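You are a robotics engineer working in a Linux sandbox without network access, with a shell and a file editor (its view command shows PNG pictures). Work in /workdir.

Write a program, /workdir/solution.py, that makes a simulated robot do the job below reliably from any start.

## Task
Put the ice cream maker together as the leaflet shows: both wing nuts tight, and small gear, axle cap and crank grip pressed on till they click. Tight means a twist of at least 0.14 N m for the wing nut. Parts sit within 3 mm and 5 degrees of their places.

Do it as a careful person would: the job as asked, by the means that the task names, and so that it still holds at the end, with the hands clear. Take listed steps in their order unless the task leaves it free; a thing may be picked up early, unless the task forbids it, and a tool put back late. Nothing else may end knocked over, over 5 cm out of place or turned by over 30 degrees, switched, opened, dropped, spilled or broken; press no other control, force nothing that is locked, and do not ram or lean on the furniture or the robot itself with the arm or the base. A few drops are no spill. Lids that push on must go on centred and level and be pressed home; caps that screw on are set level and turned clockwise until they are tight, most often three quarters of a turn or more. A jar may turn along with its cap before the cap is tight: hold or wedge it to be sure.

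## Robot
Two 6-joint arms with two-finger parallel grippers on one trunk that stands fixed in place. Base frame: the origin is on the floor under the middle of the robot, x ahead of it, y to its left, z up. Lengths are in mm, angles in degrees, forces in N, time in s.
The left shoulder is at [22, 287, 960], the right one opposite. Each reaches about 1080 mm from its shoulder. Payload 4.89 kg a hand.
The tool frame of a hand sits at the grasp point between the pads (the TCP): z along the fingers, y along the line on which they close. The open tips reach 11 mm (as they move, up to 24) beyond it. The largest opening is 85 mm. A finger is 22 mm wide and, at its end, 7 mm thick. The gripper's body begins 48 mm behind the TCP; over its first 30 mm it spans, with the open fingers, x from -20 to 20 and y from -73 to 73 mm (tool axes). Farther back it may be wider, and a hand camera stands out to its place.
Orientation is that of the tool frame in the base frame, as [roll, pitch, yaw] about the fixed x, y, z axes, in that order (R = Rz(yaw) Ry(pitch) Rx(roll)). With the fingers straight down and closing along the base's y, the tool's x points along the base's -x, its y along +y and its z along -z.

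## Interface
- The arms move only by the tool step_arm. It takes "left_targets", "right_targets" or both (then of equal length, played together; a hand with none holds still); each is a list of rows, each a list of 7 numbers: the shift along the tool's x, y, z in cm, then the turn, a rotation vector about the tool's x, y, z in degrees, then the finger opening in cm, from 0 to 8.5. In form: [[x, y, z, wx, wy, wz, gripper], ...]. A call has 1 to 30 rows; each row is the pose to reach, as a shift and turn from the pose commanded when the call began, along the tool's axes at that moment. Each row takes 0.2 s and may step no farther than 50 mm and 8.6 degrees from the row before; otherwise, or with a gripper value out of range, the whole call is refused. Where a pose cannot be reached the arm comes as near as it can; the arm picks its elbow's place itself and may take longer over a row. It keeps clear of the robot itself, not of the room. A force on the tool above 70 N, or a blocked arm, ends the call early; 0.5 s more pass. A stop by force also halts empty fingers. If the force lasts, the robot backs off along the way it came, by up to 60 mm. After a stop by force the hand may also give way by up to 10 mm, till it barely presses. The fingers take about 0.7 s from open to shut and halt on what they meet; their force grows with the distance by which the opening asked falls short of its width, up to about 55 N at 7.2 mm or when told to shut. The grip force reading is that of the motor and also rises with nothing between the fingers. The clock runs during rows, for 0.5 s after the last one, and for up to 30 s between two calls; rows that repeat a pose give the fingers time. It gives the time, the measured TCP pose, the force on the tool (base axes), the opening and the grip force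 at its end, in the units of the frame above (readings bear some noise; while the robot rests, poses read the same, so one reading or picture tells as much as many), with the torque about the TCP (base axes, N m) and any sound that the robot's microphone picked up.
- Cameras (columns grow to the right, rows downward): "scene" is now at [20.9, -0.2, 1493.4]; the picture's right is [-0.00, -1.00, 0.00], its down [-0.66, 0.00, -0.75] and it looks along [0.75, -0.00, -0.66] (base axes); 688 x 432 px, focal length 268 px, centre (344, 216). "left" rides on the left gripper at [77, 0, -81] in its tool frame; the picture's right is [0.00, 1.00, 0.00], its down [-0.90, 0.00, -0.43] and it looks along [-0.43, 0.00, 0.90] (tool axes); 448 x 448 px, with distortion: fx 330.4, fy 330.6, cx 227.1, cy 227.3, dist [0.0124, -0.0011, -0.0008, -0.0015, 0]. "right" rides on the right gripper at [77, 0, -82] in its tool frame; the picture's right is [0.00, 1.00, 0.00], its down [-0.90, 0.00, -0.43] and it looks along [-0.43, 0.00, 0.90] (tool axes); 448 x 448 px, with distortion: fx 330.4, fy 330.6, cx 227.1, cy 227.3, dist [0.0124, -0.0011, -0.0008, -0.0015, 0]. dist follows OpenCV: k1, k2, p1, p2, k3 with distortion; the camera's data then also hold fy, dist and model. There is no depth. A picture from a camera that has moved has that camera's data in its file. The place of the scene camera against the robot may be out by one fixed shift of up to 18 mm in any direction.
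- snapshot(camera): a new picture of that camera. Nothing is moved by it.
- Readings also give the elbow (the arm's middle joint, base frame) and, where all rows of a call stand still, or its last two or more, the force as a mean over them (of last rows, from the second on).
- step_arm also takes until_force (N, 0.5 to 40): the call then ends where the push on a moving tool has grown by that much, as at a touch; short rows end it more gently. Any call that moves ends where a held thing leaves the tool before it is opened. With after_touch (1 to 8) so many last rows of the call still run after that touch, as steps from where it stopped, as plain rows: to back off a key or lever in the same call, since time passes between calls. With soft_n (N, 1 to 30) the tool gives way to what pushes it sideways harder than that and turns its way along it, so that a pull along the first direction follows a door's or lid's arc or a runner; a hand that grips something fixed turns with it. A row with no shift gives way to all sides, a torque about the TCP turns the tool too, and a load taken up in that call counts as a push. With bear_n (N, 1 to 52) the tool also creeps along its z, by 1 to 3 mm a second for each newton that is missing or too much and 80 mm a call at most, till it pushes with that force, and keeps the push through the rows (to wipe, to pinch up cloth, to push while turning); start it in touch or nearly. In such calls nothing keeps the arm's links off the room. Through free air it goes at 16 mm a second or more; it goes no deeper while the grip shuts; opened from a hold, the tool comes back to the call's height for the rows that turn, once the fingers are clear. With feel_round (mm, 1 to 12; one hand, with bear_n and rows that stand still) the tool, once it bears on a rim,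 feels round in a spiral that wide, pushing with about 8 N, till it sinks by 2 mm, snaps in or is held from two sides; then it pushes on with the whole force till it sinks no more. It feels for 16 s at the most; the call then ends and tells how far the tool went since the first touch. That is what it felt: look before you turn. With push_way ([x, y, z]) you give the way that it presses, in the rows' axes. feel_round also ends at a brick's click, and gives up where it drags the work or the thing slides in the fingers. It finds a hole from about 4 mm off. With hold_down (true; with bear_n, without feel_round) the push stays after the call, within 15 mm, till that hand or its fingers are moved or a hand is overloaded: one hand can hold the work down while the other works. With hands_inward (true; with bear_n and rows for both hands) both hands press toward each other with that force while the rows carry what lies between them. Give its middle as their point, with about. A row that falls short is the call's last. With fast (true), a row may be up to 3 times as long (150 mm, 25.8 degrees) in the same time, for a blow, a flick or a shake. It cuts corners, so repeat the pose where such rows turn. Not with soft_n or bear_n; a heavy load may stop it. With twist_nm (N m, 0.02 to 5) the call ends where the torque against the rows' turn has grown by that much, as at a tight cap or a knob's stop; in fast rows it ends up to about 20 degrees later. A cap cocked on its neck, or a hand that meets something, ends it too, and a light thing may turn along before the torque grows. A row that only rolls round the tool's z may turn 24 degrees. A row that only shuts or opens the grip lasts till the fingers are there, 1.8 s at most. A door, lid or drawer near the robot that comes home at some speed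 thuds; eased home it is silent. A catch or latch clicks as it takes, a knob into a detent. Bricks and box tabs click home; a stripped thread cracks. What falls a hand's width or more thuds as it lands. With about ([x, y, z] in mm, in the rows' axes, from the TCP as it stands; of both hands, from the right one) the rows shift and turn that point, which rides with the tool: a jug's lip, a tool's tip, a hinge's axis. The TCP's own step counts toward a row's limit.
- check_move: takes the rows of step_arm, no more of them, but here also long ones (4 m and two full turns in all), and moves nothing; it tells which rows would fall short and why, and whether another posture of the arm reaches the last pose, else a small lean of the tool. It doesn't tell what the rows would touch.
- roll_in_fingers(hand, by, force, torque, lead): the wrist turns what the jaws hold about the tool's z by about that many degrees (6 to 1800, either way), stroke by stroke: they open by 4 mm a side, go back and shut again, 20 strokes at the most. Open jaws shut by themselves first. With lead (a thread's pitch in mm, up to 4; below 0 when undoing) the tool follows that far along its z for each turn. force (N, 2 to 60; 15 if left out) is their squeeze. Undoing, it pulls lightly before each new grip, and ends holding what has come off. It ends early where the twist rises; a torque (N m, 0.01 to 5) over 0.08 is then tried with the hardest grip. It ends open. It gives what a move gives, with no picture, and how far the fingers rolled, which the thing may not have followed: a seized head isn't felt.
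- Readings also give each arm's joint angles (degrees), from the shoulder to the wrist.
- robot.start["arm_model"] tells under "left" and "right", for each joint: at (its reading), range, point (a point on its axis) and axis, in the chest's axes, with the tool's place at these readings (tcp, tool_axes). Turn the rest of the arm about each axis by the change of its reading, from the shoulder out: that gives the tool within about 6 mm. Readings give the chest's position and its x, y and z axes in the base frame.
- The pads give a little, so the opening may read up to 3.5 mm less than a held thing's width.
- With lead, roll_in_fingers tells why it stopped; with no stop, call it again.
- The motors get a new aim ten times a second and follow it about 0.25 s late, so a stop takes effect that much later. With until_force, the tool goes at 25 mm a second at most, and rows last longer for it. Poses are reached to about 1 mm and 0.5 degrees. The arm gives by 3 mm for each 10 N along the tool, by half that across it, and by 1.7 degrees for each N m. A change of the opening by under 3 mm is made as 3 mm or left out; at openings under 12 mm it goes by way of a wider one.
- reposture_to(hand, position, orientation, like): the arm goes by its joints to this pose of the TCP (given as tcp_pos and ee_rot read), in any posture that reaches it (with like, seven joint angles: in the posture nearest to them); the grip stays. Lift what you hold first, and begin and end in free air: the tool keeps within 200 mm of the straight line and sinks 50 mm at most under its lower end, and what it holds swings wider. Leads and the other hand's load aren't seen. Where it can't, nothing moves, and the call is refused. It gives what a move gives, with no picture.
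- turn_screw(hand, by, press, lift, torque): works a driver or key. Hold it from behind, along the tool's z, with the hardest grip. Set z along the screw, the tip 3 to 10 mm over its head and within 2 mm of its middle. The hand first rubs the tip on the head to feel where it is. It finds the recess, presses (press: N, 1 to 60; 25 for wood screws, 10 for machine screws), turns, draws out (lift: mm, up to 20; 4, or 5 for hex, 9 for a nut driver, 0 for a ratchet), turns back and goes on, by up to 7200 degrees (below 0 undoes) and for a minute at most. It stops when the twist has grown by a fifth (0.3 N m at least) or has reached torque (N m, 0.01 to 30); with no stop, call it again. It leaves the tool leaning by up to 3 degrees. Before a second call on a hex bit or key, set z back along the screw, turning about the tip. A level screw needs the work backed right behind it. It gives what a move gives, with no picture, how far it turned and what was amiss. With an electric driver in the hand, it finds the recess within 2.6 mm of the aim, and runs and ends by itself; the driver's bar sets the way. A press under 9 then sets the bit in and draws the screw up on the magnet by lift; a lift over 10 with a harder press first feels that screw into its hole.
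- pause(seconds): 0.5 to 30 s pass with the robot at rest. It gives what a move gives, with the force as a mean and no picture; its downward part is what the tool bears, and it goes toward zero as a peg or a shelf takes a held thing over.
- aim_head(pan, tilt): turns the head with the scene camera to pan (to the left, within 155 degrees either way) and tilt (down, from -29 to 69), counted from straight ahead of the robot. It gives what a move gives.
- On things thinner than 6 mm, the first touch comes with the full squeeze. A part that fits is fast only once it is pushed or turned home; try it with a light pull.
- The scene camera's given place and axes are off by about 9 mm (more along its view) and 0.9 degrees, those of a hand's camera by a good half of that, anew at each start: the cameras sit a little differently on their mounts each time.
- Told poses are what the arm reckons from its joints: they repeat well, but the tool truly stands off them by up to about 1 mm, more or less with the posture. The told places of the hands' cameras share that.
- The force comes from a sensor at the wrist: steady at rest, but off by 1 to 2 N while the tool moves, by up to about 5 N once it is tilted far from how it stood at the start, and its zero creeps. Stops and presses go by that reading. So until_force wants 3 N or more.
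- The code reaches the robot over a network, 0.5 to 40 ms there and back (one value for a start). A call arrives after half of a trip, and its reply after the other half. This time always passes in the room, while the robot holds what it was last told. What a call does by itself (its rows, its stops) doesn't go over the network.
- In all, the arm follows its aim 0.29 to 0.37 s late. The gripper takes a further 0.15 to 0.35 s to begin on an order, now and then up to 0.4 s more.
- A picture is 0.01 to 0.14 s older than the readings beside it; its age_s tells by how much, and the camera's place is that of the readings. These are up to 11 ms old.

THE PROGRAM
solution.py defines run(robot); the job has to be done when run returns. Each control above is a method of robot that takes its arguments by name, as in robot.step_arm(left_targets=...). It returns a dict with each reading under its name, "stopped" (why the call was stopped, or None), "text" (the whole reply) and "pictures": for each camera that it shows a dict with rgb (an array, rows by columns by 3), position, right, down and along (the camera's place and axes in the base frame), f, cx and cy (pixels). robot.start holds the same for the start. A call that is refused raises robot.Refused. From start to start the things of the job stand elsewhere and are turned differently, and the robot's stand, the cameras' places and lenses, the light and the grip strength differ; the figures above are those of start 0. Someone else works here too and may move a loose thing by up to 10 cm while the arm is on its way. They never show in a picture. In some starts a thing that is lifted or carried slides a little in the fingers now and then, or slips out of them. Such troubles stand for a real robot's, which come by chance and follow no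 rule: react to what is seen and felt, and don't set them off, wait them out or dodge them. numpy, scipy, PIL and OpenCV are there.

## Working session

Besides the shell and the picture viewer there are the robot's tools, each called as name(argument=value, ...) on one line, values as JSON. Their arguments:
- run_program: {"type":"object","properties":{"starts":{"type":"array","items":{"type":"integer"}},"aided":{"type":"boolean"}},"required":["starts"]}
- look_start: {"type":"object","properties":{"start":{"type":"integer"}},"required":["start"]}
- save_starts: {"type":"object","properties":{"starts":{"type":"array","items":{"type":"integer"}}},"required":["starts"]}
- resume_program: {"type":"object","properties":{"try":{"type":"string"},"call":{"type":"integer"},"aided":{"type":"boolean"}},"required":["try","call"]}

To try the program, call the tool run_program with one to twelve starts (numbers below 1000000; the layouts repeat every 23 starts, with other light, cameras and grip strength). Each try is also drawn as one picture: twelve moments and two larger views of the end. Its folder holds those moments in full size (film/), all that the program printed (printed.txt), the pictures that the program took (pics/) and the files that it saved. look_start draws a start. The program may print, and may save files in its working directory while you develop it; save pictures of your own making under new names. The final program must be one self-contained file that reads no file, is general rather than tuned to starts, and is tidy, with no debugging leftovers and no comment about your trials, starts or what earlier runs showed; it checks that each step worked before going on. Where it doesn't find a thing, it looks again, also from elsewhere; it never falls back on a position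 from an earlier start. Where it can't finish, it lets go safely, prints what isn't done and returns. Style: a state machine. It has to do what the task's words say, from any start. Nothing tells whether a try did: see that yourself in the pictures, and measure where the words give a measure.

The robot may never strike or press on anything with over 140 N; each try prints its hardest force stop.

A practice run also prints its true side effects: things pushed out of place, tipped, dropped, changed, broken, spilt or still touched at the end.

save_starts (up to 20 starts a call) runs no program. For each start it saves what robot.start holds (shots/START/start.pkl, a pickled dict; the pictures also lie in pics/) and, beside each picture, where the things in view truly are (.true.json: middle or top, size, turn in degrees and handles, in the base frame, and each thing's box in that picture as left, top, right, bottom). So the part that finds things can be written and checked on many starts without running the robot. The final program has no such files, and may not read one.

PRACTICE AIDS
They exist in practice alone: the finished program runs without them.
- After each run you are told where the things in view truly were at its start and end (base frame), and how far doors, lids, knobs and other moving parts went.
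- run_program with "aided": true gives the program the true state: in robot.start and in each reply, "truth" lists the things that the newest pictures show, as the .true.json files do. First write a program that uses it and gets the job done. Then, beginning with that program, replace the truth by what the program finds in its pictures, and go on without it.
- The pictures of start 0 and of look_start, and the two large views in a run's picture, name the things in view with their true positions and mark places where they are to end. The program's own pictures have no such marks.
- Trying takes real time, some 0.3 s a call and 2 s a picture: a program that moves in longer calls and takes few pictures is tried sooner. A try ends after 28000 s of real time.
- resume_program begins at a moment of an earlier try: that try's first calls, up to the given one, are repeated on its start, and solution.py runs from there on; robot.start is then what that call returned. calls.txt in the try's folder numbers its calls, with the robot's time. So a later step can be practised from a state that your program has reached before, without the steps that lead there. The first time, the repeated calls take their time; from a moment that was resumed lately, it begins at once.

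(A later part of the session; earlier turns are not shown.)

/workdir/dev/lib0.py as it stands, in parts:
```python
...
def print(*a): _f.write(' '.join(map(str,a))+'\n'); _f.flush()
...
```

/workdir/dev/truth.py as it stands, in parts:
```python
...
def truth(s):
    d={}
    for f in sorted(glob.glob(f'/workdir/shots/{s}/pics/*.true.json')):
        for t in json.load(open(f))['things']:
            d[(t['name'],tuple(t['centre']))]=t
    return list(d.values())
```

```bash
cd /workdir; cat src/10_geometry.py src/30_vision.py; cat dev/ba.py; cat dev/head.py; cat solution.py | tail -80
```

```text
# ---------------------------------------------------------------- geometry

UP = np.array([0.0, 0.0, 1.0])


def unit(v):
    v = np.asarray(v, float)
    return v / np.maximum(np.linalg.norm(v, axis=-1, keepdims=True), 1e-12)


def turn(axis, degrees):
    """Rotation matrix about an axis."""
    return Rotation.from_rotvec(unit(axis) * degrees, degrees=True).as_matrix()


def rotvec(matrix):
    return Rotation.from_matrix(matrix).as_rotvec(degrees=True)


def angle_between(a, b):
    return np.degrees(np.arccos(np.clip(unit(a) @ unit(b), -1, 1)))


def swing(a, b):
    """The shortest rotation that takes direction a to direction b."""
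    axis = np.cross(a, b)
    if np.linalg.norm(axis) < 1e-9:
        axis = np.cross(a, (0.3, 0.5, 0.8))
    return turn(axis, angle_between(a, b))


def heading(v):
    return np.degrees(np.arctan2(v[1], v[0]))


def wrap(degrees, period=360.0):
    return (degrees + period / 2) % period - period / 2


def frame(position=(0, 0, 0), rotation=np.eye(3)):
    pose = np.eye(4)
    pose[:3, :3], pose[:3, 3] = rotation, position
    return pose


def inverse(pose):
    return frame(-pose[:3, :3].T @ pose[:3, 3], pose[:3, :3].T)


def apply(pose, points):
    return np.asarray(points, float) @ pose[:3, :3].T + pose[:3, 3]


def shifted(pose, shift):
    return frame(pose[:3, 3] + shift, pose[:3, :3])


def turned(pose, rotation, about):
    return frame(about + rotation @ (pose[:3, 3] - about), rotation @ pose[:3, :3])


def tilt_of(pose):
    return angle_between(pose[:3, 2], UP)


def circle(radius, count=24):
    a = np.arange(count) * 2 * np.pi / count
    return radius * np.c_[np.cos(a), np.sin(a)]


def loft(rings, closed=False):
    """Vertices and triangles of the skin over rings of equally many points."""
    rings = np.asarray(rings, float)
    count, n = rings.shape[:2]
    i, j = np.arange(n), (np.arange(n) + 1) % n
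    faces = []
    for k in range(count if closed else count - 1):
        a, b = k * n, (k + 1) % count * n
        faces += [np.c_[a + i, a + j, b + j], np.c_[a + i, b + j, b + i]]
    vertices = rings.reshape(-1, 3)
    if not closed:
        low, top = np.full(n, len(vertices)), (count - 1) * n
        faces += [np.c_[low, j, i], np.c_[low + 1, top + i, top + j]]
        vertices = np.vstack([vertices, rings[0].mean(0), rings[-1].mean(0)])
    return vertices, np.vstack(faces)


def lathe(profile, at=(0, 0), closed=False, count=24):
    """A round solid from (radius, height) pairs that run up its outside."""
    return loft([np.c_[circle(r, count) + at, np.full(count, z)] for r, z in profile], closed)


def rod(radius, low, high, at=(0, 0), count=16):
    return lathe([(radius, low), (radius, high)], at, count=count)


def prism(outline, low, high, hub=None):
    """A solid over a counter-clockwise outline that is star-shaped about the hub or its mean."""
    vertices, faces = loft([np.c_[outline, np.full(len(outline), z)] for z in (low, high)])
    if hub is not None:
        vertices[-2:, :2] = hub
    return vertices, faces


def box(x, y, z):
    (x0, x1), (y0, y1) = sorted(x), sorted(y)
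    return prism([(x0, y0), (x1, y0), (x1, y1), (x0, y1)], *z)


def placed(solid, pose):
    return apply(pose, solid[0]), solid[1]


class Shape:
    """A union of solids, with the edges that can show as lines in a picture."""

    def __init__(self, *solids):
        starts = np.cumsum([0] + [len(v) for v, _ in solids])
        self.vertices = np.vstack([v for v, _ in solids])
        self.faces = np.vstack([f + s for (_, f), s in zip(solids, starts)])
        a, b, c = self.vertices[self.faces.T]
        self.normals = unit(np.cross(b - a, c - a))
        pairs = np.sort(np.vstack([self.faces[:, k] for k in ([0, 1], [1, 2], [2, 0])]), axis=1)
        order = np.lexsort(pairs.T)
        sides = (order % len(self.faces)).reshape(-1, 2)
        bend = np.einsum('ij,ij->i', *self.normals[sides.T])
        bent = bend < 0.9999
        self.edges, self.sides, self.sharp = pairs[order[::2]][bent], sides[bent], bend[bent] < 0.72
        self.middle = (self.vertices.min(0) + self.vertices.max(0)) / 2
        self.radius = np.linalg.norm(self.vertices - self.middle, axis=1).max()

    def facing(self, eye):
        return np.einsum('ij,ij->i', self.normals, eye - self.vertices[self.faces[:, 0]]) > 0
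# ---------------------------------------------------------------- pictures and outline fitting

class View:
    """A picture with its camera's pose; blockers are (shape, pose) pairs that may hide things."""

    def __init__(self, picture, pose, blockers=()):
        self.picture, self.pose, self.blockers = picture, pose, list(blockers)
        self.rgb = np.asarray(picture['rgb'], np.float32)
        self.focal = np.array([picture['f'], picture.get('fy', picture['f'])], float)
        self.centre = np.array([picture['cx'], picture['cy']], float)
        self.lens = np.array(picture.get('dist', np.zeros(5)), float)
        self.size = np.array(self.rgb.shape[1::-1])
        self.smooth = cv2.GaussianBlur(self.rgb, (0, 0), 0.6)

    @property
    def eye(self):
        return self.pose[:3, 3]

    def project(self, points):
        """Pixels and depths of points in the base frame."""
        local = (np.asarray(points, float) - self.eye) @ self.pose[:3, :3]
        depth = np.maximum(local[..., 2], 1.0)
        x, y = local[..., 0] / depth, local[..., 1] / depth
        k1, k2, p1, p2, _ = self.lens
        near = x * x + y * y < 2
        r2 = near * (x * x + y * y)
        gain = 1 + r2 * (k1 + k2 * r2)
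        u = x * gain + near * (2 * p1 * x * y + p2 * (r2 + 2 * x * x))
        v = y * gain + near * (2 * p2 * x * y + p1 * (r2 + 2 * y * y))
        return np.stack([u, v], -1) * self.focal + self.centre, depth

    def rays(self, pixels):
        """Directions through pixels, in the camera's axes."""
        matrix = np.array([[self.focal[0], 0, self.centre[0]], [0, self.focal[1], self.centre[1]], [0, 0, 1]])
        flat = cv2.undistortPoints(np.asarray(pixels, float).reshape(-1, 1, 2), matrix, self.lens)[:, 0]
        return np.c_[flat, np.ones(len(flat))]

    def on_level(self, pixels, height):
        """Where the rays through pixels meet a level plane."""
        rays = self.rays(pixels) @ self.pose[:3, :3].T
        return self.eye + rays * ((height - self.eye[2]) / np.minimum(rays[:, 2], -1e-3))[:, None]

    def inside(self, pixels, margin=3):
        return np.all((pixels > margin) & (pixels < self.size - 1 - margin), axis=-1)

    def sample(self, pixels):
        pixels = pixels.astype(np.float32)
        return cv2.remap(self.smooth, pixels[..., 0], pixels[..., 1], cv2.INTER_CUBIC,
                         borderMode=cv2.BORDER_REPLICATE)

    def hidden(self, points, things):
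        """Which points lie behind a face of the given (shape, pose) pairs."""
        rays = points - self.eye
        length = np.linalg.norm(rays, axis=1)
        rays = rays / length[:, None]
        covered = np.zeros(len(points), bool)
        for shape, pose in things:
            to_middle = apply(pose, shape.middle) - self.eye
            along = np.clip(rays @ to_middle, 0, length)
            close = np.linalg.norm(rays * along[:, None] - to_middle, axis=1) < shape.radius
            close = np.flatnonzero(close & ~covered)
            if len(close) == 0:
                continue
            eye = apply(inverse(pose), self.eye)
            front = shape.facing(eye)
            a, b, c = shape.vertices[shape.faces[front].T] - eye
            local = rays[close] @ pose[:3, :3]
            ray, face = np.nonzero((local @ np.cross(a, b).T < 0) & (local @ np.cross(b, c).T < 0)
                                   & (local @ np.cross(c, a).T < 0))
            normal = shape.normals[front][face]
            reach = np.einsum('ij,ij->i', normal, a[face]) / np.einsum('ij,ij->i', normal, local[ray])
            covered[close[ray[reach < length[close[ray]] - 0.4]]] = True
        return covered

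    def outline(self, shape, pose, count=160):
        """Points on the lines that a shape would show: places, pixels, normals in the picture."""
        front = shape.facing(apply(inverse(pose), self.eye))[shape.sides]
        lines = shape.edges[(front[:, 0] != front[:, 1]) | (shape.sharp & front[:, 0])]
        ends = apply(pose, shape.vertices)[lines]
        pixels, _ = self.project(ends)
        step = pixels[:, 1] - pixels[:, 0]
        length = np.clip(np.linalg.norm(step, axis=1), 1e-6, 500)
        total = np.cumsum(length)
        count = int(min(count, total[-1] / 1.5)) + 1
        spot = (np.arange(count) + 0.5) * total[-1] / count
        line = np.searchsorted(total, spot)
        share = 1 - (total[line] - spot) / length[line]
        points = ends[line, 0] + share[:, None] * (ends[line, 1] - ends[line, 0])
        pixels, depth = self.project(points)
        keep = self.inside(pixels) & (depth > 20)
        keep[keep] = ~self.hidden(points[keep], [(shape, pose)] + self.blockers)
        return points[keep], pixels[keep], unit(step[line[keep]][:, ::-1] * (1, -1))

    def edge_profile(self, pixels, normals, reach):
        """Offsets along the normals, and how strongly a line runs across each offset."""
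        offsets = np.arange(-2 * reach - 1, 2 * reach + 2) / 2
        spots = pixels[:, None] + offsets[:, None] * normals[:, None]
        side = normals[:, None, ::-1] * (0.8, -0.8)
        one, other = self.sample(spots + side), self.sample(spots - side)
        mean = (one + other) / 2
        across = np.linalg.norm(mean[:, 2:] - mean[:, :-2], axis=2)
        lengthwise = np.linalg.norm(one - other, axis=2)[:, 1:-1] / 1.6
        return offsets[1:-1], np.maximum(across - lengthwise, 0) / (mean[:, 1:-1].mean(axis=2) + 40)

    def edges_near(self, pixels, normals, reach):
        """For each outline point, the offset of the likeliest edge and its trust from 0 to 1."""
        offsets, strength = self.edge_profile(pixels, normals, reach)
        before, here, after = strength[:, :-2], strength[:, 1:-1], strength[:, 2:]
        trust = (here >= before) * (here >= after) * here ** 2 / (here ** 2 + 0.07 ** 2)
        best = np.argmax(trust * here ** 0.3 * np.exp(-(offsets[1:-1] / reach) ** 2), axis=1)
        before, here, after, trust = (a[np.arange(len(best)), best] for a in (before, here, after, trust))
        nudge = 0.25 * (after - before) / np.maximum(2 * here - before - after, 1e-6)
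        return offsets[1:-1][best] + np.clip(nudge, -0.25, 0.25), trust

    def gradient(self, points, normals):
        """How far each point's pixel goes along its normal for a shift of the point."""
        local = (points - self.eye) @ self.pose[:3, :3]
        slope = np.c_[normals, -np.einsum('ij,ij->i', normals, local[:, :2]) / local[:, 2]]
        return slope * (self.focal[0] / local[:, 2:]) @ self.pose[:3, :3].T
import sys,pickle,cv2,numpy as np,itertools
from scipy.spatial.transform import Rotation as Rot
from scipy.optimize import least_squares
def campose(s,d=np.zeros(6)):
    R=np.c_[s['right'],s['down'],s['along']]; U,_,Vt=np.linalg.svd(R); R=U@Vt
    return s['position']+R@d[:3],R@Rot.from_rotvec(d[3:],degrees=True).as_matrix()
def K(s): return np.array([[s['f'],0,s['cx']],[0,s['fy'],s['cy']],[0,0,1]])
def calib(S,cam,verbose=True):
    S=[s for s in S if s['cam']==cam]; sift=cv2.SIFT_create(contrastThreshold=0.02,enable_precise_upscale=True); F=[]
    for s in S:
        g=cv2.cvtColor(s['rgb'],cv2.COLOR_RGB2GRAY); k,d=sift.detectAndCompute(g,None)
        x=cv2.undistortPoints(np.array([p.pt for p in k],float)[:,None],K(s),s['dist'])[:,0]
        F.append((np.c_[x,np.ones(len(x))],d))
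    M=[]; bf=cv2.BFMatcher()
    for i,j in itertools.combinations(range(len(S)),2):
        m=[a for a,b in bf.knnMatch(F[i][1],F[j][1],k=2) if a.distance<0.7*b.distance]
        if len(m)>8 and np.linalg.norm(S[i]['position']-S[j]['position'])>30: M.append((i,j,F[i][0][[a.queryIdx for a in m]],F[j][0][[a.trainIdx for a in m]]))
    def res(d):
        P=[campose(s,d) for s in S]; r=[]
        for i,j,a,b in M:
            t=P[j][0]-P[i][0]; u=a@P[i][1].T; v=b@P[j][1].T
            n1=np.cross(t,u); n2=np.cross(t,v)
            r.append(330*(n1*v).sum(1)/np.sqrt((n1**2).sum(1)+(n2**2).sum(1)))
        return np.concatenate(r)
    d=np.zeros(6)
    for sc in (4,1.5,0.5):
        o=least_squares(res,d,loss='cauchy',f_scale=sc); d=o.x
    r=res(d)
    if verbose: print(cam,d.round(2),len(r),np.median(abs(r)).round(2),np.median(abs(res(d*0))).round(2),(np.sqrt(np.diag(np.linalg.inv(o.jac.T@o.jac)))*0.5).round(3))
    return d
if __name__=='__main__':
    S=pickle.load(open(sys.argv[1],'rb'))
    D={c:calib(S,c) for c in('left','right')}
    for c in D: calib([s for s in S if s['tag']=='tub'],c)
    pickle.dump(D,open(sys.argv[1].replace('shots','cal'),'wb'))
import numpy as np, cv2, pickle, time, sys, os
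from scipy.spatial.transform import Rotation
from scipy.optimize import least_squares
        s.r=robot; s.last=robot.start; s.g={h:min(85,robot.start[h+'_width']) for h in SIDE}; s.shots=[]; s.verbose=True
    def pose(s,h): return np.array(s.last[h+'_tcp_pos'],float),rpy(s.last[h+'_ee_rot'])
    def rows(s,h,rows,**kw):
        s.last=s.r.step_arm(**{h+'_targets':[[float(x) for x in r] for r in rows]},**kw); return s.last
    def rep(s,h,tag=''):
        L=s.last; extra=[l for l in L['text'].split('\n') if not l.startswith(('left_','right_','chest','head','time','left joints','right joints','truth','stopped in row'))]
        print(f"[{L['time']}] {tag} p{L[h+'_tcp_pos']} r{L[h+'_ee_rot']} F{L[h+'_wrist_force']} T{L[h+'_ft_torque']} w{L[h+'_width']} gf{L[h+'_gripper_force']} el{L[h+'_joint angles'][3]} {(L['stopped'] or '')[8:75]} {extra or ''}".replace(', ',','))
    def move(s,h,p,R=None,g=None,step=45,settle=2,tag='move',**kw):
        p=np.array(p,float)
        if g is not None: s.g[h]=g
        p0,R0=s.pose(h)
        if R is None: R=R0
        q0,q1=ik(h,p0,R0),ik(h,p,R)
        ang=np.degrees(Rot.from_matrix(R0.T@R).magnitude())
        if ang>30 and q0 is not None and q1 is not None:
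            f=lambda t: fk(h,q0+(q1-q0)*t)[1]
            ang=sum(np.degrees(Rot.from_matrix(f(t).T@f(t+.1)).magnitude()) for t in np.arange(10)/10)*1.15
        else:
            w=Rot.from_matrix(R0.T@R).as_rotvec(); f=lambda t: R0@Rot.from_rotvec(w*t).as_matrix()
        n=max(1,int(np.ceil(max(np.linalg.norm(p-p0)/step,ang/8))))
        path=[(p0+(p-p0)*k/n,f(k/n)) for k in range(1,n+1)]; path+=[path[-1]]*settle
        while path:
            part,path=path[:30],path[30:]
            s.rows(h,[[*(R0.T@(a-p0)/10),*Rot.from_matrix(R0.T@b).as_rotvec(degrees=True),s.g[h]/10] for a,b in part],**kw)
            p0,R0=part[-1]
            if s.last['stopped']: break
        if s.verbose: s.rep(h,tag)
        return s.last
    def fine(s,h,p,R=None):
        v=s.verbose; s.verbose=False
        s.move(h,p,R); s.move(h,p,R,settle=1); s.verbose=v
        if v: s.rep(h,'fine')
    def shift(s,h,d,step=45,settle=0,tag='shift',**kw):
        p0,R0=s.pose(h); return s.move(h,p0+d,R0,step=step,settle=settle,tag=tag,**kw)
    def grip(s,h,g):
        s.g[h]=g; s.rows(h,[[0]*6+[g/10]]*2); s.rep(h,'grip')
    def snap(s,c,tag=''):
        r=s.r.snapshot(camera=c); s.last["truth"]=r.get("truth")
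        d=dict(r['pictures'][c]); d['cam']=c; d['tag']=tag; d['truth']=r.get('truth')
        if c!='scene': d['p'],d['R']=s.pose(c); d['width']=s.last[c+'_width']
        s.shots.append(d); return d
    def save(s,name='shots.pkl'): pickle.dump(s.shots,open(name,'wb'))
    def look(s,h,target,dist,az=0,zen=25,roll=0,tag='',zmin=0):
        R=Rz(az)@Ry(-(zen-25.5))@DOWN
        al=R@np.array([-0.4305,0,0.9026]); R=Rot.from_rotvec(al*np.radians(roll)).as_matrix()@R
        p=np.array(target)-al*dist-R@np.array([77,0,-81.]); q=ik(h,p,R)
        if q is None or q[2]<10 or abs(q[5])>172 or p[2]<zmin: print('skip',tag,az,zen,roll,p.round()); return None
        s.move(h,p,R,settle=4,tag=tag); return s.snap(h,tag)
    def truth(s,name=None):
        for t in s.last.get('truth') or []:
            if name is None or t['name'].endswith(name): print('   truth',t['name'],t['centre'],t['yaw'],t['tilt'],t['foot_top_z'])
def tip(w): return 24-13*((w-10)/75)**2
def tcp(c,R,w,d,ox=0): return np.array(c,float)-R[:,2]*(tip(w)-d)-R[:,0]*ox
def tr(b,name,k=0): return [t for t in b.last['truth'] if name in t['name']][k]
def down(b,h,dist,step=2,f=5,tag='down',**kw):
    return b.shift(h,[0,0,-dist],step=step,until_force=f,tag=tag,**kw)
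def pick(b,h,c,R,w,d,opening,ox=0,high=1000,g=0):
    p=tcp(c,R,w,d,ox); b.verbose=False; b.move(h,[p[0],p[1],high],R,g=opening,settle=0); b.move(h,p+[0,0,25],R,settle=0); b.move(h,p,R); b.verbose=True; b.grip(h,g)
    return p
def seen(b,h,name,tag=''):
    b.snap(h,tag or name); b.truth(name)
def run(robot):
    b=B(robot); h='left'; Z=np.array([0,0,1.])
    p=np.array([850,290,900.]); R=tool(0,15)
    b.move(h,p,R,g=40)
    for k in range(2): b.rows(h,[[0]*6+[4]]); b.rep(h,'zero')
    for k in range(3): b.move(h,p,R,settle=1)
    for k in range(3): b.rows(h,[[0,0.03,0,0,0,0,4]]*2); b.rep(h,'y+.3')
    b.rows(h,[[0,0.5,0,0,0,0,4]]*2); b.rep(h,'y+5'); b.rows(h,[[0,-0.5,0,0,0,0,4]]*2); b.rep(h,'y-5')
    b.snap(h); t=tr(b,'cover'); c=np.array(t['centre']); c[2]=778
    p=pick(b,h,c,R,22,3.6,40,high=850)
    b.move(h,p+[0,0,160],R); q=p+[840-c[0],-c[1],85]; b.move(h,q+[0,0,75],R); b.move(h,q+[0,0,58],R); seen(b,h,'cover'); b.truth('dasher')
    down(b,h,62,3); seen(b,h,'cover'); b.truth('dasher'); b.grip(h,40); b.shift(h,[0,0,90]); seen(b,h,'cover'); b.truth('dasher')
    b.move(h,[650,250,1000],DOWN)
    h='right'; R=tool(0,25); b.move(h,[850,-230,900],R,g=30); b.snap(h); t=tr(b,'bridge'); b.truth('bridge')
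    c=np.array([t['centre'][0]-21.5+57,t['centre'][1],767+24.]); p=pick(b,h,c,R,9.4,10,30,high=880)
    b.move(h,p+[0,0,145],R); seen(b,h,'bridge'); q=p+[840+57-c[0],-c[1],99.5]; b.move(h,q+[0,0,45],R); b.move(h,q+[0,0,34],R); seen(b,h,'bridge')
    down(b,h,38,2.5); seen(b,h,'bridge'); b.grip(h,30); b.shift(h,[0,0,70]); seen(b,h,'bridge'); b.truth('tub'); b.truth('dasher')
    b.move(h,[650,-300,1020],DOWN)
    b.save()
```

```bash
cd /workdir; cat runs/008_start27/log.txt; ls runs/008_start27; tail -5 runs/008_start27/calls.txt; cat dev/show.py dev/mock.py dev/truth.py; ls start0/pics; cat dev/g2.py dev/g3.py
```

```text
[57.6] move p[849.5,290.1,900.7] r[179.7,15.0,179.9] F[0.1,-0.1,-0.5] T[0.0,-0.05,0.01] w40.3 gf0.1 el75.3  
[58.4] zero p[849.5,289.8,900.8] r[179.7,15.0,179.9] F[-0.1,-0.2,-0.4] T[0.01,-0.06,0.02] w40.3 gf0.0 el75.3  
[59.2] zero p[849.5,289.8,900.8] r[179.7,15.0,179.9] F[0.0,-0.1,-0.6] T[0.0,-0.05,0.02] w40.3 gf0.0 el75.3  
[60.2] move p[850.5,290.2,899.9] r[-179.8,15.1,-180.0] F[0.0,-0.1,-0.3] T[0.01,-0.04,0.02] w40.3 gf0.1 el75.3  
[61.3] move p[849.4,290.3,900.1] r[-179.8,15.1,-180.0] F[0.2,0.1,-0.2] T[-0.01,0.0,0.01] w40.3 gf0.0 el75.5  
[62.3] move p[850.5,289.9,899.8] r[179.7,15.0,-179.6] F[0.2,0.0,-0.5] T[0.01,0.0,0.01] w40.3 gf0.1 el75.2  
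[63.3] y+.3 p[850.6,289.9,899.9] r[179.7,15.0,-179.6] F[0.2,0.0,-0.5] T[-0.01,0.01,0.01] w40.3 gf0.1 el75.2  
[64.4] y+.3 p[850.6,289.9,899.9] r[179.7,15.0,-179.6] F[0.3,-0.1,-0.5] T[0.01,0.02,0.0] w40.3 gf0.1 el75.2  
[65.4] y+.3 p[850.6,289.9,899.9] r[179.7,15.0,-179.6] F[0.3,0.0,-0.4] T[0.01,0.02,0.0] w40.3 gf0.0 el75.2  
[66.4] y+5 p[850.9,295.4,899.8] r[179.7,15.0,-179.6] F[0.2,-0.5,-0.1] T[0.05,0.02,0.01] w40.3 gf0.1 el75.3  
[67.5] y-5 p[850.1,291.2,899.6] r[179.7,15.0,-179.6] F[0.2,0.4,-0.5] T[-0.03,0.01,-0.01] w40.3 gf0.1 el75.3  
[72.4] grip p[864.9,289.6,797.6] r[-179.8,15.0,180.0] F[-0.2,-0.1,0.3] T[-0.03,0.01,0.0] w24.1 gf54.7 el75.5  
[74.2] move p[865.1,289.6,957.8] r[-179.8,15.0,180.0] F[0.3,-0.3,-0.5] T[0.04,0.03,0.01] w24.1 gf55.1 el68.1  
[76.7] move p[834.9,0.3,955.8] r[179.9,14.9,179.9] F[0.2,0.1,-1.2] T[-0.01,-0.02,-0.02] w24.1 gf55.0 el47.5  
[77.9] move p[834.7,0.2,940.8] r[179.9,14.9,179.9] F[0.2,-0.3,-0.8] T[0.05,-0.01,0.02] w24.1 gf54.7 el48.9  
   truth can cover [840.0, 1.0, 913.0] -90.0 0 [902.0, 924.0]
   truth dasher [839.0, -1.0, 835.0] -90.0 0 [774.0, 895.0]
[83.0] down p[835.3,0.1,881.3] r[-179.9,15.0,179.9] F[-0.4,-0.1,1.2] T[0.01,0.02,0.05] w24.1 gf54.7 el53.2 in row 21 (left hand): the force on the tool changed by as much as  
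   truth can cover [840.0, 0.0, 854.0] -90.0 0 [843.0, 864.0]
   truth dasher [840.0, 0.0, 835.0] -90.0 0 [774.0, 895.0]
[84.7] grip p[835.3,0.1,881.3] r[-179.9,15.0,179.9] F[0.0,0.1,0.5] T[-0.02,0.03,0.03] w39.6 gf0.0 el53.2  
[85.8] shift p[835.0,0.3,970.4] r[-179.9,14.9,179.9] F[0.3,0.1,-0.7] T[0.0,0.0,0.0] w39.6 gf0.0 el46.2  
   truth can cover [840.0, 0.0, 854.0] -90.0 0 [843.0, 864.0]
   truth dasher [840.0, 0.0, 835.0] -90.0 0 [774.0, 895.0]
[88.2] move p[648.5,248.5,1001.2] r[180.0,0.2,-180.0] F[-0.2,-0.4,0.3] T[0.07,-0.08,-0.02] w39.6 gf0.2 el91.2  
[90.8] move p[850.5,-231.0,899.9] r[-179.9,25.0,-179.8] F[-1.6,1.0,0.2] T[-0.12,-0.26,-0.07] w30.0 gf0.0 el81.0  
   truth gear bridge [862.0, -230.0, 786.0] -90.0 0 [767.0, 806.0]
[95.8] grip p[891.6,-230.3,804.0] r[179.6,25.0,180.0] F[-2.1,0.9,0.5] T[-0.17,-0.23,-0.09] w10.0 gf54.4 el74.4  
[97.7] move p[891.6,-230.4,948.2] r[180.0,25.2,179.8] F[-1.8,0.3,-1.0] T[-0.04,-0.32,-0.04] w10.0 gf54.2 el69.6  
   truth gear bridge [861.0, -229.0, 930.0] -90.0 0 [910.0, 950.0]
[99.9] move p[890.9,0.5,948.3] r[-180.0,25.1,-179.8] F[-0.3,0.4,-1.1] T[-0.02,-0.13,-0.04] w10.0 gf55.1 el44.1  
[101.2] move p[891.5,-0.7,936.9] r[-179.9,24.6,179.7] F[-1.7,0.5,0.0] T[-0.05,-0.24,-0.04] w10.0 gf54.9 el44.3  
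   truth gear bridge [861.0, 0.0, 919.0] -90.0 0 [899.0, 940.0]
[105.2] down p[891.6,-0.3,903.7] r[179.9,24.6,179.6] F[-1.5,0.8,0.6] T[0.01,-0.24,-0.05] w10.0 gf54.8 el46.5 in row 16 (right hand): the force on the tool changed by as much as 
   truth gear bridge [861.0, 1.0, 886.0] -90.0 0 [867.0, 906.0]
[106.7] grip p[891.6,-0.3,903.6] r[179.9,24.6,179.6] F[-1.8,0.6,1.0] T[-0.07,-0.22,-0.04] w29.6 gf0.0 el46.5  
[107.7] shift p[890.7,-0.2,973.9] r[179.9,24.6,179.6] F[-0.7,1.0,-0.6] T[-0.13,-0.19,-0.1] w29.6 gf0.0 el41.3  
   truth gear bridge [861.0, 1.0, 886.0] -90.0 0 [867.0, 906.0]
   truth ice cream maker tub [840.0, 0.0, 824.0] -90.0 0 [759.0, 889.0]
   truth dasher [840.0, 0.0, 835.0] -90.0 0 [774.0, 895.0]
[110.5] move p[650.3,-300.5,1020.1] r[-179.9,0.2,-179.9] F[-0.3,0.9,1.5] T[-0.12,-0.03,-0.03] w29.6 gf0.0 el91.1  
calls.txt
film
film.png
log.txt
pics
printed.txt
shots.pkl
solution.py
83 105.2 s snapshot
84 106.7 s step_arm
85 107.7 s step_arm
86 107.7 s snapshot
87 110.5 s step_arm
import sys,pickle,cv2,numpy as np
sys.path.insert(0,'/workdir/dev')
from mont import mont
def show(S,idx,cols=4,sc=1.0,crop=None,out='/workdir/dev/m.png'):
    ims=[]
    for k in idx:
        i=np.ascontiguousarray(S[k]['rgb'][::-1,::-1,::-1] if S[k]['cam']!='scene' else S[k]['rgb'][...,::-1])
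        if crop: i=i[221-crop:221+crop,221-crop:221+crop]
        i=cv2.resize(i,None,fx=sc,fy=sc,interpolation=cv2.INTER_CUBIC if sc>1 else cv2.INTER_AREA)
        cv2.putText(i,f"{k} {S[k]['tag']}",(3,14),0,0.5,(255,0,255),1); ims.append(i)
    cv2.imwrite(out,mont(ims,cols))
if __name__=='__main__':
    S=pickle.load(open(sys.argv[1],'rb'))
    idx=eval(sys.argv[2]) if len(sys.argv)>2 and sys.argv[2]!='all' else range(len(S))
    show(S,idx,int(sys.argv[3]) if len(sys.argv)>3 else 4,float(sys.argv[4]) if len(sys.argv)>4 else 1,int(sys.argv[5]) if len(sys.argv)>5 else None)
"""Kinematics-only stand-in for dry runs."""
import sys,pickle,copy,runpy,os,numpy as np
sys.path.insert(0,'/workdir/dev')
from scipy.spatial.transform import Rotation as Rot
from lib0 import ik,rpy
from truth import truth
class Mock:
    class Refused(Exception): pass
    def __init__(s,n):
        s.start=pickle.load(open(f'/workdir/shots/{n}/start.pkl','rb')); s.start['truth']=truth(n); s.st=dict(s.start); s.n=0
    def reply(s): s.n+=1; r=dict(s.st); r['pictures']={}; return r
    def step_arm(s,left_targets=None,right_targets=None,**kw):
        for h,rows in (('left',left_targets),('right',right_targets)):
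            if rows is None: continue
            assert 1<=len(rows)<=30
            p0=np.array(s.st[h+'_tcp_pos']); R0=rpy(s.st[h+'_ee_rot']); pp,RR=p0,R0
            for r in rows:
                p=p0+R0@np.array(r[:3])*10; R=R0@Rot.from_rotvec(r[3:6],degrees=True).as_matrix()
                w=Rot.from_matrix(RR.T@R).as_rotvec(degrees=True)
                assert np.linalg.norm(p-pp)<=50.01 and (np.linalg.norm(w)<=8.6 or (np.hypot(*w[:2])<1e-3 and abs(w[2])<=24)) and 0<=r[6]<=8.5,(r,w)
                q=ik(h,p,R)
                if q is None or abs(q[5])>175: print('MOCK unreachable',h,p.round(),q)
                pp,RR=p,R
            s.st[h+'_tcp_pos']=list(p.round(1).tolist()); s.st[h+'_ee_rot']=Rot.from_matrix(R).as_euler('xyz',degrees=True).round(1).tolist(); s.st[h+'_width']=r[6]*10
            s.st['time']=round(s.st['time']+.2*len(rows)+.5,1)
        return s.reply()
    def snapshot(s,camera): s.n+=1; return {'stopped':None,'text':'','pictures':{camera:s.start['pictures'][camera]},'truth':s.start['truth']}
    def __getattr__(s,k): return lambda **kw: s.reply()
if __name__=='__main__':
    m=Mock(int(sys.argv[1])); os.makedirs('/tmp/mock',exist_ok=True); os.chdir('/tmp/mock')
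    runpy.run_path('/workdir/solution.py')['run'](m); print('calls',m.n,'time',m.st['time'])
import json,glob
def truth(s):
    d={}
    for f in sorted(glob.glob(f'/workdir/shots/{s}/pics/*.true.json')):
        for t in json.load(open(f))['things']:
            d[(t['name'],tuple(t['centre']))]=t
    return list(d.values())
000_left.json
000_left.png
000_right.json
000_right.png
000_scene.json
000_scene.png
exec(open('/workdir/dev/geo.py').read())
ims=[]
def wheel(root,tip,wr,wm,wt,H,hole,rh,Rh,pin,Rp,Hp): return Shape(prism(teeth(28,root,tip,wr,wm,wt,180/28),0,H),rod(hole,0,H),*[rod(rh,0,H,c) for c in circle(Rh,6)[1:]],lathe([(pin,H),(pin,Hp-1),(pin-1,Hp)],(Rp,0)))
ims+=pfit(wheel,dict(root=38.3,tip=44.8,wr=2.9,wm=2,wt=.8,H=10,hole=5,rh=6.7,Rh=24,pin=4,Rp=31,Hp=30),P(715,-180,760,0),[43,44,45,46],'root tip wr wm wt H hole rh Rh pin Rp Hp',(0,1,2,5))[1:2]
def bridge(L,w,H,pl,pw,a0,a1,al,ae,at,hole,hs,ys,ax,ar,aH):
    o=[(-w,-L),(w,-L),(w,-a0),(al,-a1),(ae,-at),(ae,at),(al,a1),(w,a0),(w,L),(-w,L)]
    return Shape(prism(o,0,H,(0,0)),*[box((sx*w,sx*pw),(sy*pl,sy*L),(0,H)) for sx in(1,-1) for sy in(1,-1)],rod(hole,0,H),rod(hs,0,H,(0,ys)),rod(hs,0,H,(0,-ys)),lathe([(ar,H),(ar,aH-1),(ar-1,aH)],(ax,0)))
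ims+=pfit(bridge,dict(L=88,w=14,H=9,pl=63,pw=27,a0=20,a1=13,al=64,ae=70,at=8,hole=8.2,hs=3.3,ys=73.5,ax=57,ar=4.7,aH=39),P(840,-230,767.5,0),[39,40,41,42],'L w H pl pw a0 a1 al ae at hole hs ys ax ar aH',(0,1,2,5),(3,2,2,2))[3:]
def tub(R,Rb,H,t,fl,Ri,ro,ri,rh,y0,y1,lx,z0,z1,sr,ys,sH,px,p0,p1,pz):
    o=[lathe([(Rb,0),(R,H),(R-t,H),(Ri,fl)],count=48),lathe([(ro,fl),(ro,rh),(ri,rh),(ri,fl)],closed=True,count=48)]
    for s in(1,-1): o+=[box((-lx,lx),(s*y0,s*y1),(z0,z1)),rod(sr,z1,sH,(0,s*ys)),box((-px,px),(s*p0,s*p1),(pz,z0))]
    return Shape(*o)
par=dict(R=78,Rb=68,H=78,t=9,fl=10,Ri=60,ro=46,ri=43,rh=16,y0=65,y1=82,lx=26,z0=101,z1=107,sr=3,ys=73.5,sH=129,px=12,p0=68,p1=81,pz=78)
ims+=pfit(tub,par,P(840,0,760),[0,1,2,3,4,5,6,7,9,10,12,31,32,33,34,35,36,37,38],' '.join(par),(0,1,5),(8,6,4,3,2,2,2))[0:15:2]
def dasher(r,H,W,t,z0,z1,z2,z3,z4,z5,b):
    return Shape(lathe([(r,0),(r,H-1),(r-1,H)]),box((-t,t),(-W,W),(z0,z1)),box((-t,t),(-W,W),(z2,z3)),box((-t,t),(-W,W),(z4,z5)),box((-t,t),(W-b,W),(z0,z5)),box((-t,t),(-W+b,-W),(z0,z5)))
par=dict(r=4.7,H=121,W=36.5,t=2,z0=9,z1=18,z2=31,z3=40,z4=54,z5=63,b=7)
ims+=pfit(dasher,par,P(725,170,760),[11,12,13,8,9,10],' '.join(par),(0,1,3,4,5),(4,3,2,2,2))[:3]
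def grip(hole,**k): return Shape(lathe([(k['r0'],0)]+[(k[f'r{i}'],k[f'z{i}']) for i in range(1,6)]),rod(hole,0,10))
par=dict(hole=4,r0=8.5,r1=7.8,z1=8,r2=10.7,z2=21,r3=11.3,z3=27,r4=9.5,z4=33,r5=4.5,z5=36)
print([t for k in (55,56,57,58) for t in S[k]['truth'] if 'grip' in t['name']])
for ks in ([56],[55],[58],[57]):
    t=[t for t in S[ks[0]]['truth'] if 'grip' in t['name']][0]
    R=turn((0,1,0),86); po=frame(np.array(t['centre'])+[0,0,1]-R[:,2]*18,R)
    ims+=pfit(grip,par,po,ks,'',(0,1,5),(8,6,4,3,2,2))
    if ks[0]==56: pass
cv2.imwrite('/workdir/dev/m.png',mont(ims,4))
exec(open('/workdir/dev/geo.py').read())
ims=[]
for k,T,ax in [(64,frame((619.7,-199.9,999.9),turn(UP,90)@np.diag([-1.,1,-1])),1),(65,frame((619.7,-199.9,999.9),turn(UP,90)@np.diag([-1.,1,-1])),1),(66,frame((619.7,-199.9,999.9),turn(UP,90)@np.diag([-1.,1,-1])),1),(59,frame((620,-200,1000),np.diag([-1.,1,-1])),0)]:
    v=view(k); a,z=np.meshgrid(np.arange(-110,110,0.5),np.arange(-220,40,0.5)); X=np.zeros(a.shape+(3,)); X[...,ax]=a; X[...,2]=z
    if ax==1: X[...,0]=0
    px,_=v.project(apply(T,X)); im=(255*(np.clip(v.sample(px),0,255)/255)**0.55).astype(np.uint8)[...,::-1].copy()
    for g in range(-100,101,20): cv2.line(im,(220+2*g,0),(220+2*g,520),(255,0,255) if g==0 else (0,255,255),1) if g%40==0 else None; cv2.putText(im,str(g),(208+2*g,515),0,.35,(0,0,255),1)
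    for g in range(-220,41,20): cv2.line(im,(0,440+2*g),(440,440+2*g),(255,0,255) if g==0 else (0,255,255),1); cv2.putText(im,str(g),(0,438+2*g),0,.35,(0,0,255),1)
    ims.append(im)
cv2.imwrite('/workdir/dev/m.png',mont(ims,4))
```

View /workdir/start0/pics/000_scene.png

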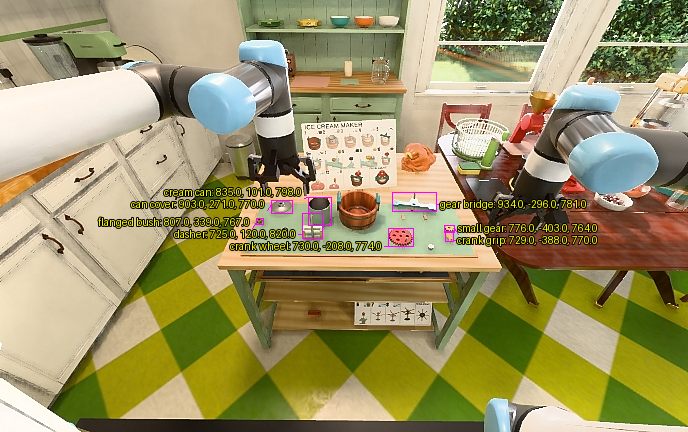

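```bash
cd /workdir; python dev/show.py runs/006_start4/shots.pkl "[25,27,29,30,55,56,57,58]" 4 1.6 130; python -c "
import sys; sys.path.insert(0,'dev')
from truth import truth
for t in truth(27): print({k:v for k,v in t.items() if k!='box'})
"; cat dev/geo.py
```

```text
{'name': 'cream can', 'centre': [837.0, 172.0, 798.0], 'size': [85.0, 85.0, 78.0], 'yaw': 26.0, 'tilt': 0, 'foot_top_z': [759.0, 837.0]}
{'name': 'dasher', 'centre': [725.0, 170.0, 820.0], 'size': [73.0, 10.0, 121.0], 'yaw': -90.0, 'tilt': 0, 'foot_top_z': [759.0, 880.0]}
{'name': 'can cover', 'centre': [870.0, 290.0, 770.0], 'size': [88.0, 88.0, 22.0], 'yaw': -90.0, 'tilt': 0, 'foot_top_z': [759.0, 780.0]}
{'name': 'gear bridge', 'centre': [861.0, -230.0, 786.0], 'size': [176.0, 97.0, 39.0], 'yaw': -90.0, 'tilt': 0, 'foot_top_z': [767.0, 806.0]}
{'name': 'flanged bush', 'centre': [791.0, 411.0, 767.0], 'size': [24.0, 24.0, 17.0], 'yaw': 78.0, 'tilt': 0, 'foot_top_z': [759.0, 776.0]}
{'name': 'wheel spacer', 'centre': [882.0, 378.0, 763.0], 'size': [24.0, 24.0, 9.0], 'yaw': 116.0, 'tilt': 0, 'foot_top_z': [759.0, 768.0]}
{'name': 'crank wheel', 'centre': [715.0, -180.0, 774.0], 'size': [89.0, 89.0, 30.0], 'yaw': -90.0, 'tilt': 0, 'foot_top_z': [759.0, 789.0]}
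{'name': 'wing nut', 'centre': [728.0, 88.0, 766.0], 'size': [33.0, 14.0, 18.0], 'yaw': -145.0, 'tilt': 90, 'foot_top_z': [759.0, 773.0]}
{'name': 'wing nut', 'centre': [644.0, 173.0, 768.0], 'size': [33.0, 14.0, 18.0], 'yaw': -49.0, 'tilt': 0, 'foot_top_z': [759.0, 777.0]}
{'name': 'small gear', 'centre': [833.0, -382.0, 764.0], 'size': [34.0, 35.0, 10.0], 'yaw': -162.0, 'tilt': 0, 'foot_top_z': [759.0, 769.0]}
{'name': 'axle cap', 'centre': [680.0, -285.0, 767.0], 'size': [18.0, 18.0, 16.0], 'yaw': -90.0, 'tilt': 0, 'foot_top_z': [759.0, 775.0]}
{'name': 'crank grip', 'centre': [700.0, -329.0, 770.0], 'size': [23.0, 23.0, 36.0], 'yaw': 176.0, 'tilt': 86, 'foot_top_z': [757.0, 783.0]}
{'name': 'ice cream maker work board', 'centre': [790.0, 0.0, 774.0], 'size': [840.0, 300.0, 49.0], 'yaw': -90.0, 'tilt': 0, 'foot_top_z': [750.0, 799.0]}
exec(open('/workdir/dev/head.py').read()); exec(open('/workdir/src/10_geometry.py').read()); exec(open('/workdir/src/30_vision.py').read())
sys.path.insert(0,'/workdir/dev')
from ba import campose
from mont import mont
S=pickle.load(open('/workdir/runs/006_start4/shots.pkl','rb')); D=pickle.load(open('/workdir/runs/006_start4/cal.pkl','rb'))
def view(k):
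    s=S[k]; p,R=campose(s,D[s['cam']]); v=View(s,frame(p,R))
    v.tool=frame(s['p'],s['R']); w=s['width']
    v.blockers=[(Shape(box((-13,13),(sg*(w/2-1),sg*(w/2+30)),(-50,12))),v.tool) for sg in(1,-1)]
    return v
def draw(v,items,sc=None,size=440):
    P=np.vstack([v.outline(sh,po,900)[1] for sh,po in items])
    c=(P.min(0)+P.max(0))/2; r=(P.max(0)-P.min(0)).max()/2+6; sc=size/2/r
    M=np.array([[-sc,0,size/2+sc*c[0]],[0,-sc,size/2+sc*c[1]]])
    im=cv2.warpAffine(np.ascontiguousarray(v.picture['rgb'][...,::-1]),M,(size,size),flags=cv2.INTER_CUBIC)
    for p in P@M[:,:2].T+M[:,2]: cv2.circle(im,tuple(np.round(p).astype(int)),1,(255,0,255),-1)
    return im
def pfit(fn,par,pose,ks,free,dof=(0,1,2),reaches=(6,4,3,2,2,2)):
    V=[view(k) for k in ks]; par=dict(par); free=free.split()
    for reach in reaches:
        sh=fn(**par); A=[];b=[];W=[]
        dV=[(fn(**{**par,k:par[k]+0.01}).vertices-sh.vertices)/0.01 for k in free]
        for v in V:
            X,px,n=v.outline(sh,pose,500)
            if not len(X): continue
            off,tr=v.edges_near(px,n,reach); g=v.gradient(X,n)
            loc=apply(inverse(pose),X); a,c=sh.vertices[sh.edges.T]; d=c-a
            t=np.clip(((loc[:,None]-a)*d).sum(2)/(d*d).sum(1),0,1); e=np.argmin(np.linalg.norm(loc[:,None]-a-t[...,None]*d,axis=2),1); t=t[np.arange(len(e)),e][:,None]
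            J=[((q[sh.edges[e,0]]*(1-t)+q[sh.edges[e,1]]*t)@pose[:3,:3].T*g).sum(1) for q in dV]
            Jp=np.c_[g,np.cross(X-pose[:3,3],g)*np.pi/180][:,list(dof)]
            A.append(np.column_stack(J+[Jp]));b.append(off);W.append(tr)
        A,b,W=np.vstack(A),np.concatenate(b),np.concatenate(W); x=np.zeros(A.shape[1])
        for it in range(6):
            w=W/(1+((b-A@x)/(reach/4))**2); x=np.linalg.solve(A.T@(A*w[:,None])+np.eye(len(x))*1,A.T@(w*b))
        for k,dx in zip(free,x): par[k]+=dx
        d=np.zeros(6); d[list(dof)]=x[len(free):]
        pose=frame(pose[:3,3]+d[:3],Rotation.from_rotvec(d[3:],degrees=True).as_matrix()@pose[:3,:3])
    print(fn.__name__,pose[:3,3].round(2),Rotation.from_matrix(pose[:3,:3]).as_euler('xyz',degrees=True).round(1),{k:round(float(par[k]),2) for k in free},'res',np.median(abs(b-A@x)).round(2))
    return [draw(v,[(fn(**par),pose)]) for v in V]
def P(x,y,z,yaw=0): return frame((x,y,z),turn(UP,yaw))
def teeth(n,root,tip,wr,wm,wt,phase=0):
    mid=(root+tip)/2; t=np.array([(root,-wr),(mid,-wm),(tip,-wt),(tip,wt),(mid,wm),(root,wr)])
    return np.vstack([t@turn(UP,phase+360*k/n)[:2,:2].T for k in range(n)])
```

View /workdir/dev/m.png

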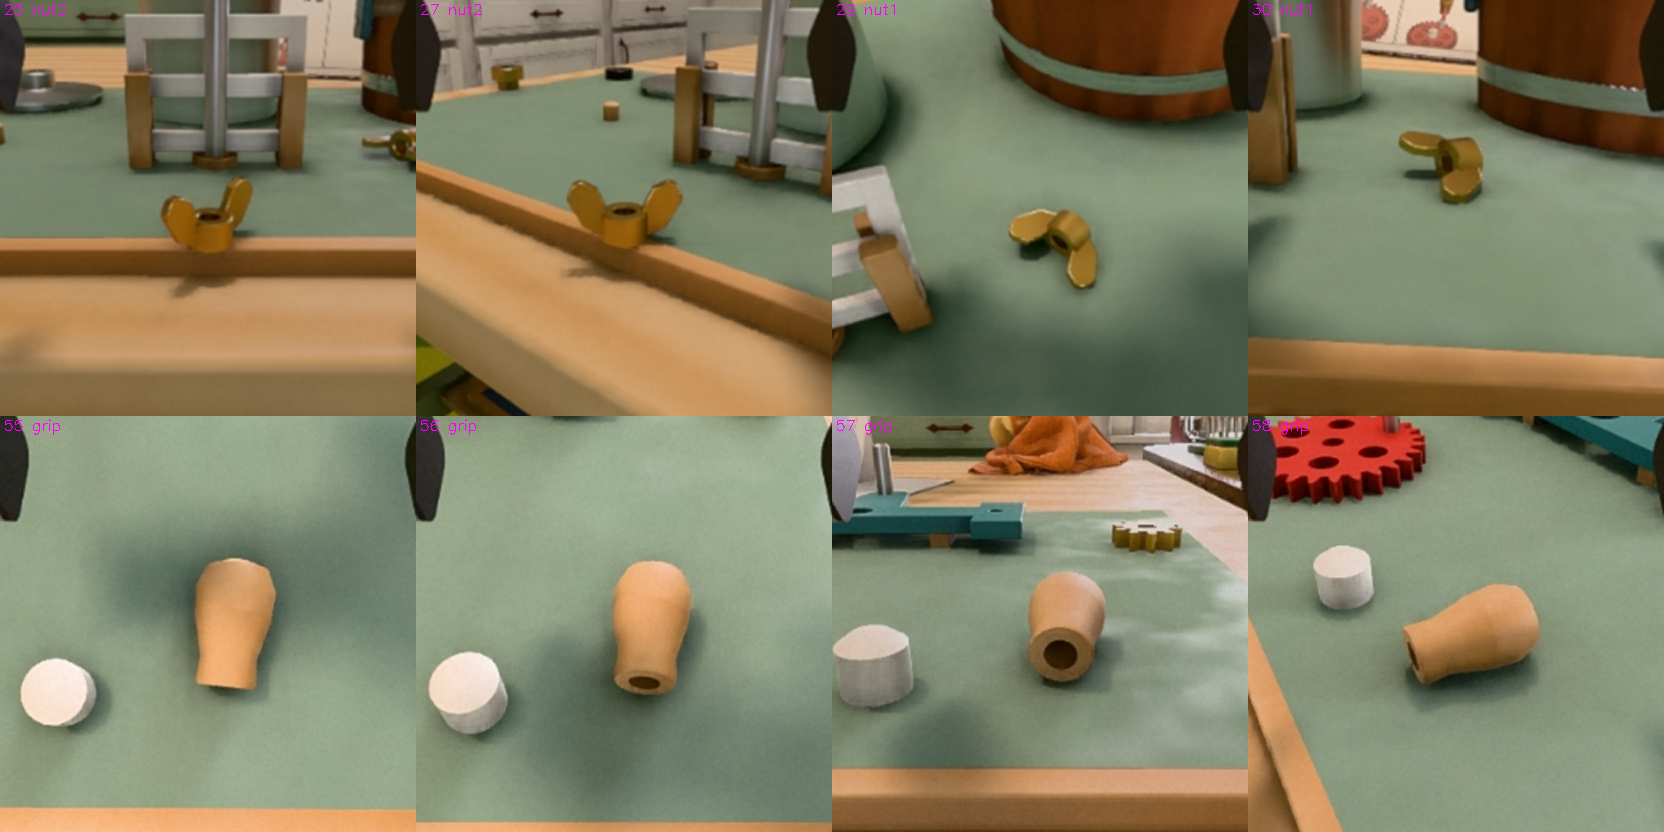

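```bash
cd /workdir; python -c "
import sys; sys.path.insert(0,'dev')
from truth import truth
for s in range(23):
    T=truth(s)+(truth(s+23) if s<17 else [])
    T=list({(t['name'],tuple(t['centre'])):t for t in T}.values())
    b=[t for t in T if 'board' in t['name']][0]['centre']
    print(s,(b[0]+50,b[1]),' | '.join('%s %s y%d t%d %s'%(t['name'][-4:],[int(x) for x in t['centre']],t['yaw'],t['tilt'],[int(x) for x in t['foot_top_z']]) for t in sorted(T,key=lambda t:t['name']) if t['name'] in('wing nut','crank grip')))
"
```

```text
0 (840.0, -50.0) grip [729, -388, 770] y-91 t85 [753, 787] |  nut [963, 86, 757] y-134 t90 [750, 764] |  nut [671, 358, 766] y107 t90 [753, 778]
1 (840.0, 0.0) grip [734, -227, 770] y-55 t86 [757, 783] |  nut [693, 73, 766] y-154 t90 [759, 773] |  nut [651, 323, 766] y-54 t90 [759, 773] |  nut [693, 74, 766] y-154 t90 [759, 773]Traceback (most recent call last):
  File "<string>", line 7, in <module>
    b=[t for t in T if 'board' in t['name']][0]['centre']
      ~~~~~~~~~~~~~~~~~~~~~~~~~~~~~~~~~~~~~~^^^
IndexError: list index out of range
```

```bash
cd /workdir; python -c "
import sys; sys.path.insert(0,'dev')
from truth import truth
for s in range(23):
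    T=truth(s)+(truth(s+23) if s<17 else [])
    T=list({(t['name'],tuple(round(c/8) for c in t['centre'])):t for t in T}.values())
    b=([t['centre'] for t in T if 'board' in t['name']]+[(0,0)])[0]
    print(s,(b[0]+50,b[1]),' | '.join('%s %s y%d t%d %s'%(t['name'][-4:],[int(x) for x in t['centre']],t['yaw'],t['tilt'],[int(x) for x in t['foot_top_z']]) for t in sorted(T,key=lambda t:t['name']) if t['name'] in('wing nut','crank grip')))
"
```

```text
0 (840.0, -50.0) grip [729, -388, 770] y-91 t85 [753, 787] |  nut [963, 86, 757] y-134 t90 [750, 764] |  nut [671, 358, 766] y107 t90 [753, 778]
1 (840.0, 0.0) grip [734, -227, 770] y-55 t86 [757, 783] |  nut [693, 74, 766] y-154 t90 [759, 773] |  nut [651, 323, 766] y-54 t90 [759, 773]
2 (50, 0) grip [760, -455, 777] y-90 t0 [759, 795] |  nut [730, 109, 766] y-151 t90 [759, 773] |  nut [664, 291, 756] y34 t121 [745, 767]
3 (50, 0) grip [764, -394, 770] y-54 t86 [757, 783] |  nut [739, 96, 766] y-25 t90 [759, 773] |  nut [680, 163, 759] y117 t0 [750, 768]
4 (840.0, 0.0) grip [700, -329, 770] y176 t86 [757, 783] |  nut [728, 88, 766] y-145 t90 [759, 773] |  nut [644, 173, 768] y-49 t0 [759, 777]
5 (840.0, -50.0) grip [690, -407, 770] y89 t85 [753, 787] |  nut [734, 32, 766] y-137 t90 [754, 777] |  nut [628, 213, 761] y8 t21 [746, 775]
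6 (50, 0) grip [781, -202, 770] y18 t86 [757, 783] |  nut [964, 334, 766] y-177 t90 [759, 773] |  nut [680, 407, 757] y-96 t90 [750, 764]
7 (840.0, 0.0) grip [730, -368, 770] y-32 t86 [757, 783] |  nut [954, 276, 757] y122 t90 [750, 764] |  nut [628, 244, 761] y-173 t18 [746, 775]
8 (50, 0) grip [771, -268, 770] y-46 t86 [757, 783] |  nut [826, 204, 766] y-111 t90 [759, 773] |  nut [681, 417, 758] y-80 t145 [747, 770]
9 (840.0, -50.0) grip [728, -324, 770] y30 t86 [757, 783] |  nut [920, 158, 766] y-173 t90 [759, 773] |  nut [673, 335, 766] y-63 t90 [759, 773]
10 (840.0, 100.0) grip [709, -221, 770] y-94 t86 [757, 783] |  nut [950, 393, 757] y-17 t86 [744, 770] |  nut [651, 443, 766] y83 t90 [759, 773]
11 (50, 0) grip [768, -294, 770] y148 t86 [757, 783] |  nut [809, 235, 766] y36 t90 [759, 773] |  nut [745, 450, 766] y-4 t90 [759, 773]
12 (890.0, 0.0) grip [760, -355, 777] y-90 t0 [759, 795] |  nut [723, 260, 766] y165 t90 [759, 773] |  nut [1009, 225, 757] y1 t90 [750, 764]
13 (840.0, 100.0) grip [689, 23, 770] y35 t86 [757, 783] |  nut [688, 308, 766] y-164 t90 [759, 773] |  nut [655, 424, 766] y140 t90 [759, 773]
14 (840.0, 100.0) grip [710, -255, 777] y-90 t0 [759, 795] |  nut [729, 344, 766] y71 t90 [759, 773] |  nut [628, 328, 760] y144 t10 [748, 772]
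15 (50, 0) grip [773, -184, 770] y-43 t86 [757, 783] |  nut [836, 220, 766] y-39 t90 [759, 773] |  nut [701, 424, 766] y-114 t90 [759, 773]
16 (50, 0) grip [727, -340, 770] y-124 t86 [757, 783] |  nut [760, 89, 766] y76 t90 [759, 773] |  nut [648, 341, 766] y-179 t90 [759, 773]
17 (840.0, -100.0) grip [680, -458, 770] y31 t86 [757, 783] |  nut [954, 203, 757] y61 t90 [750, 764] |  nut [661, 220, 766] y-95 t90 [759, 773]
18 (50, 0) grip [788, -43, 770] y-43 t86 [757, 783] |  nut [678, 242, 766] y-59 t90 [759, 773] |  nut [642, 285, 768] y-180 t0 [759, 777]
19 (840.0, 0.0) grip [726, -110, 770] y-90 t86 [757, 783] |  nut [688, 303, 766] y-8 t90 [759, 773] |  nut [658, 399, 766] y-132 t90 [759, 773]
20 (840.0, -50.0) grip [685, -393, 770] y93 t86 [757, 783] |  nut [856, 194, 766] y84 t90 [759, 773] |  nut [671, 282, 766] y-56 t90 [759, 773]
21 (50, 0) grip [916, -115, 770] y-13 t86 [757, 783] |  nut [759, 236, 766] y28 t90 [759, 773] |  nut [696, 316, 766] y-179 t90 [759, 773]
22 (50, 0) grip [731, 26, 770] y-158 t86 [757, 783] |  nut [699, 411, 766] y86 t90 [759, 773] |  nut [621, 337, 756] y-73 t121 [745, 767]
```

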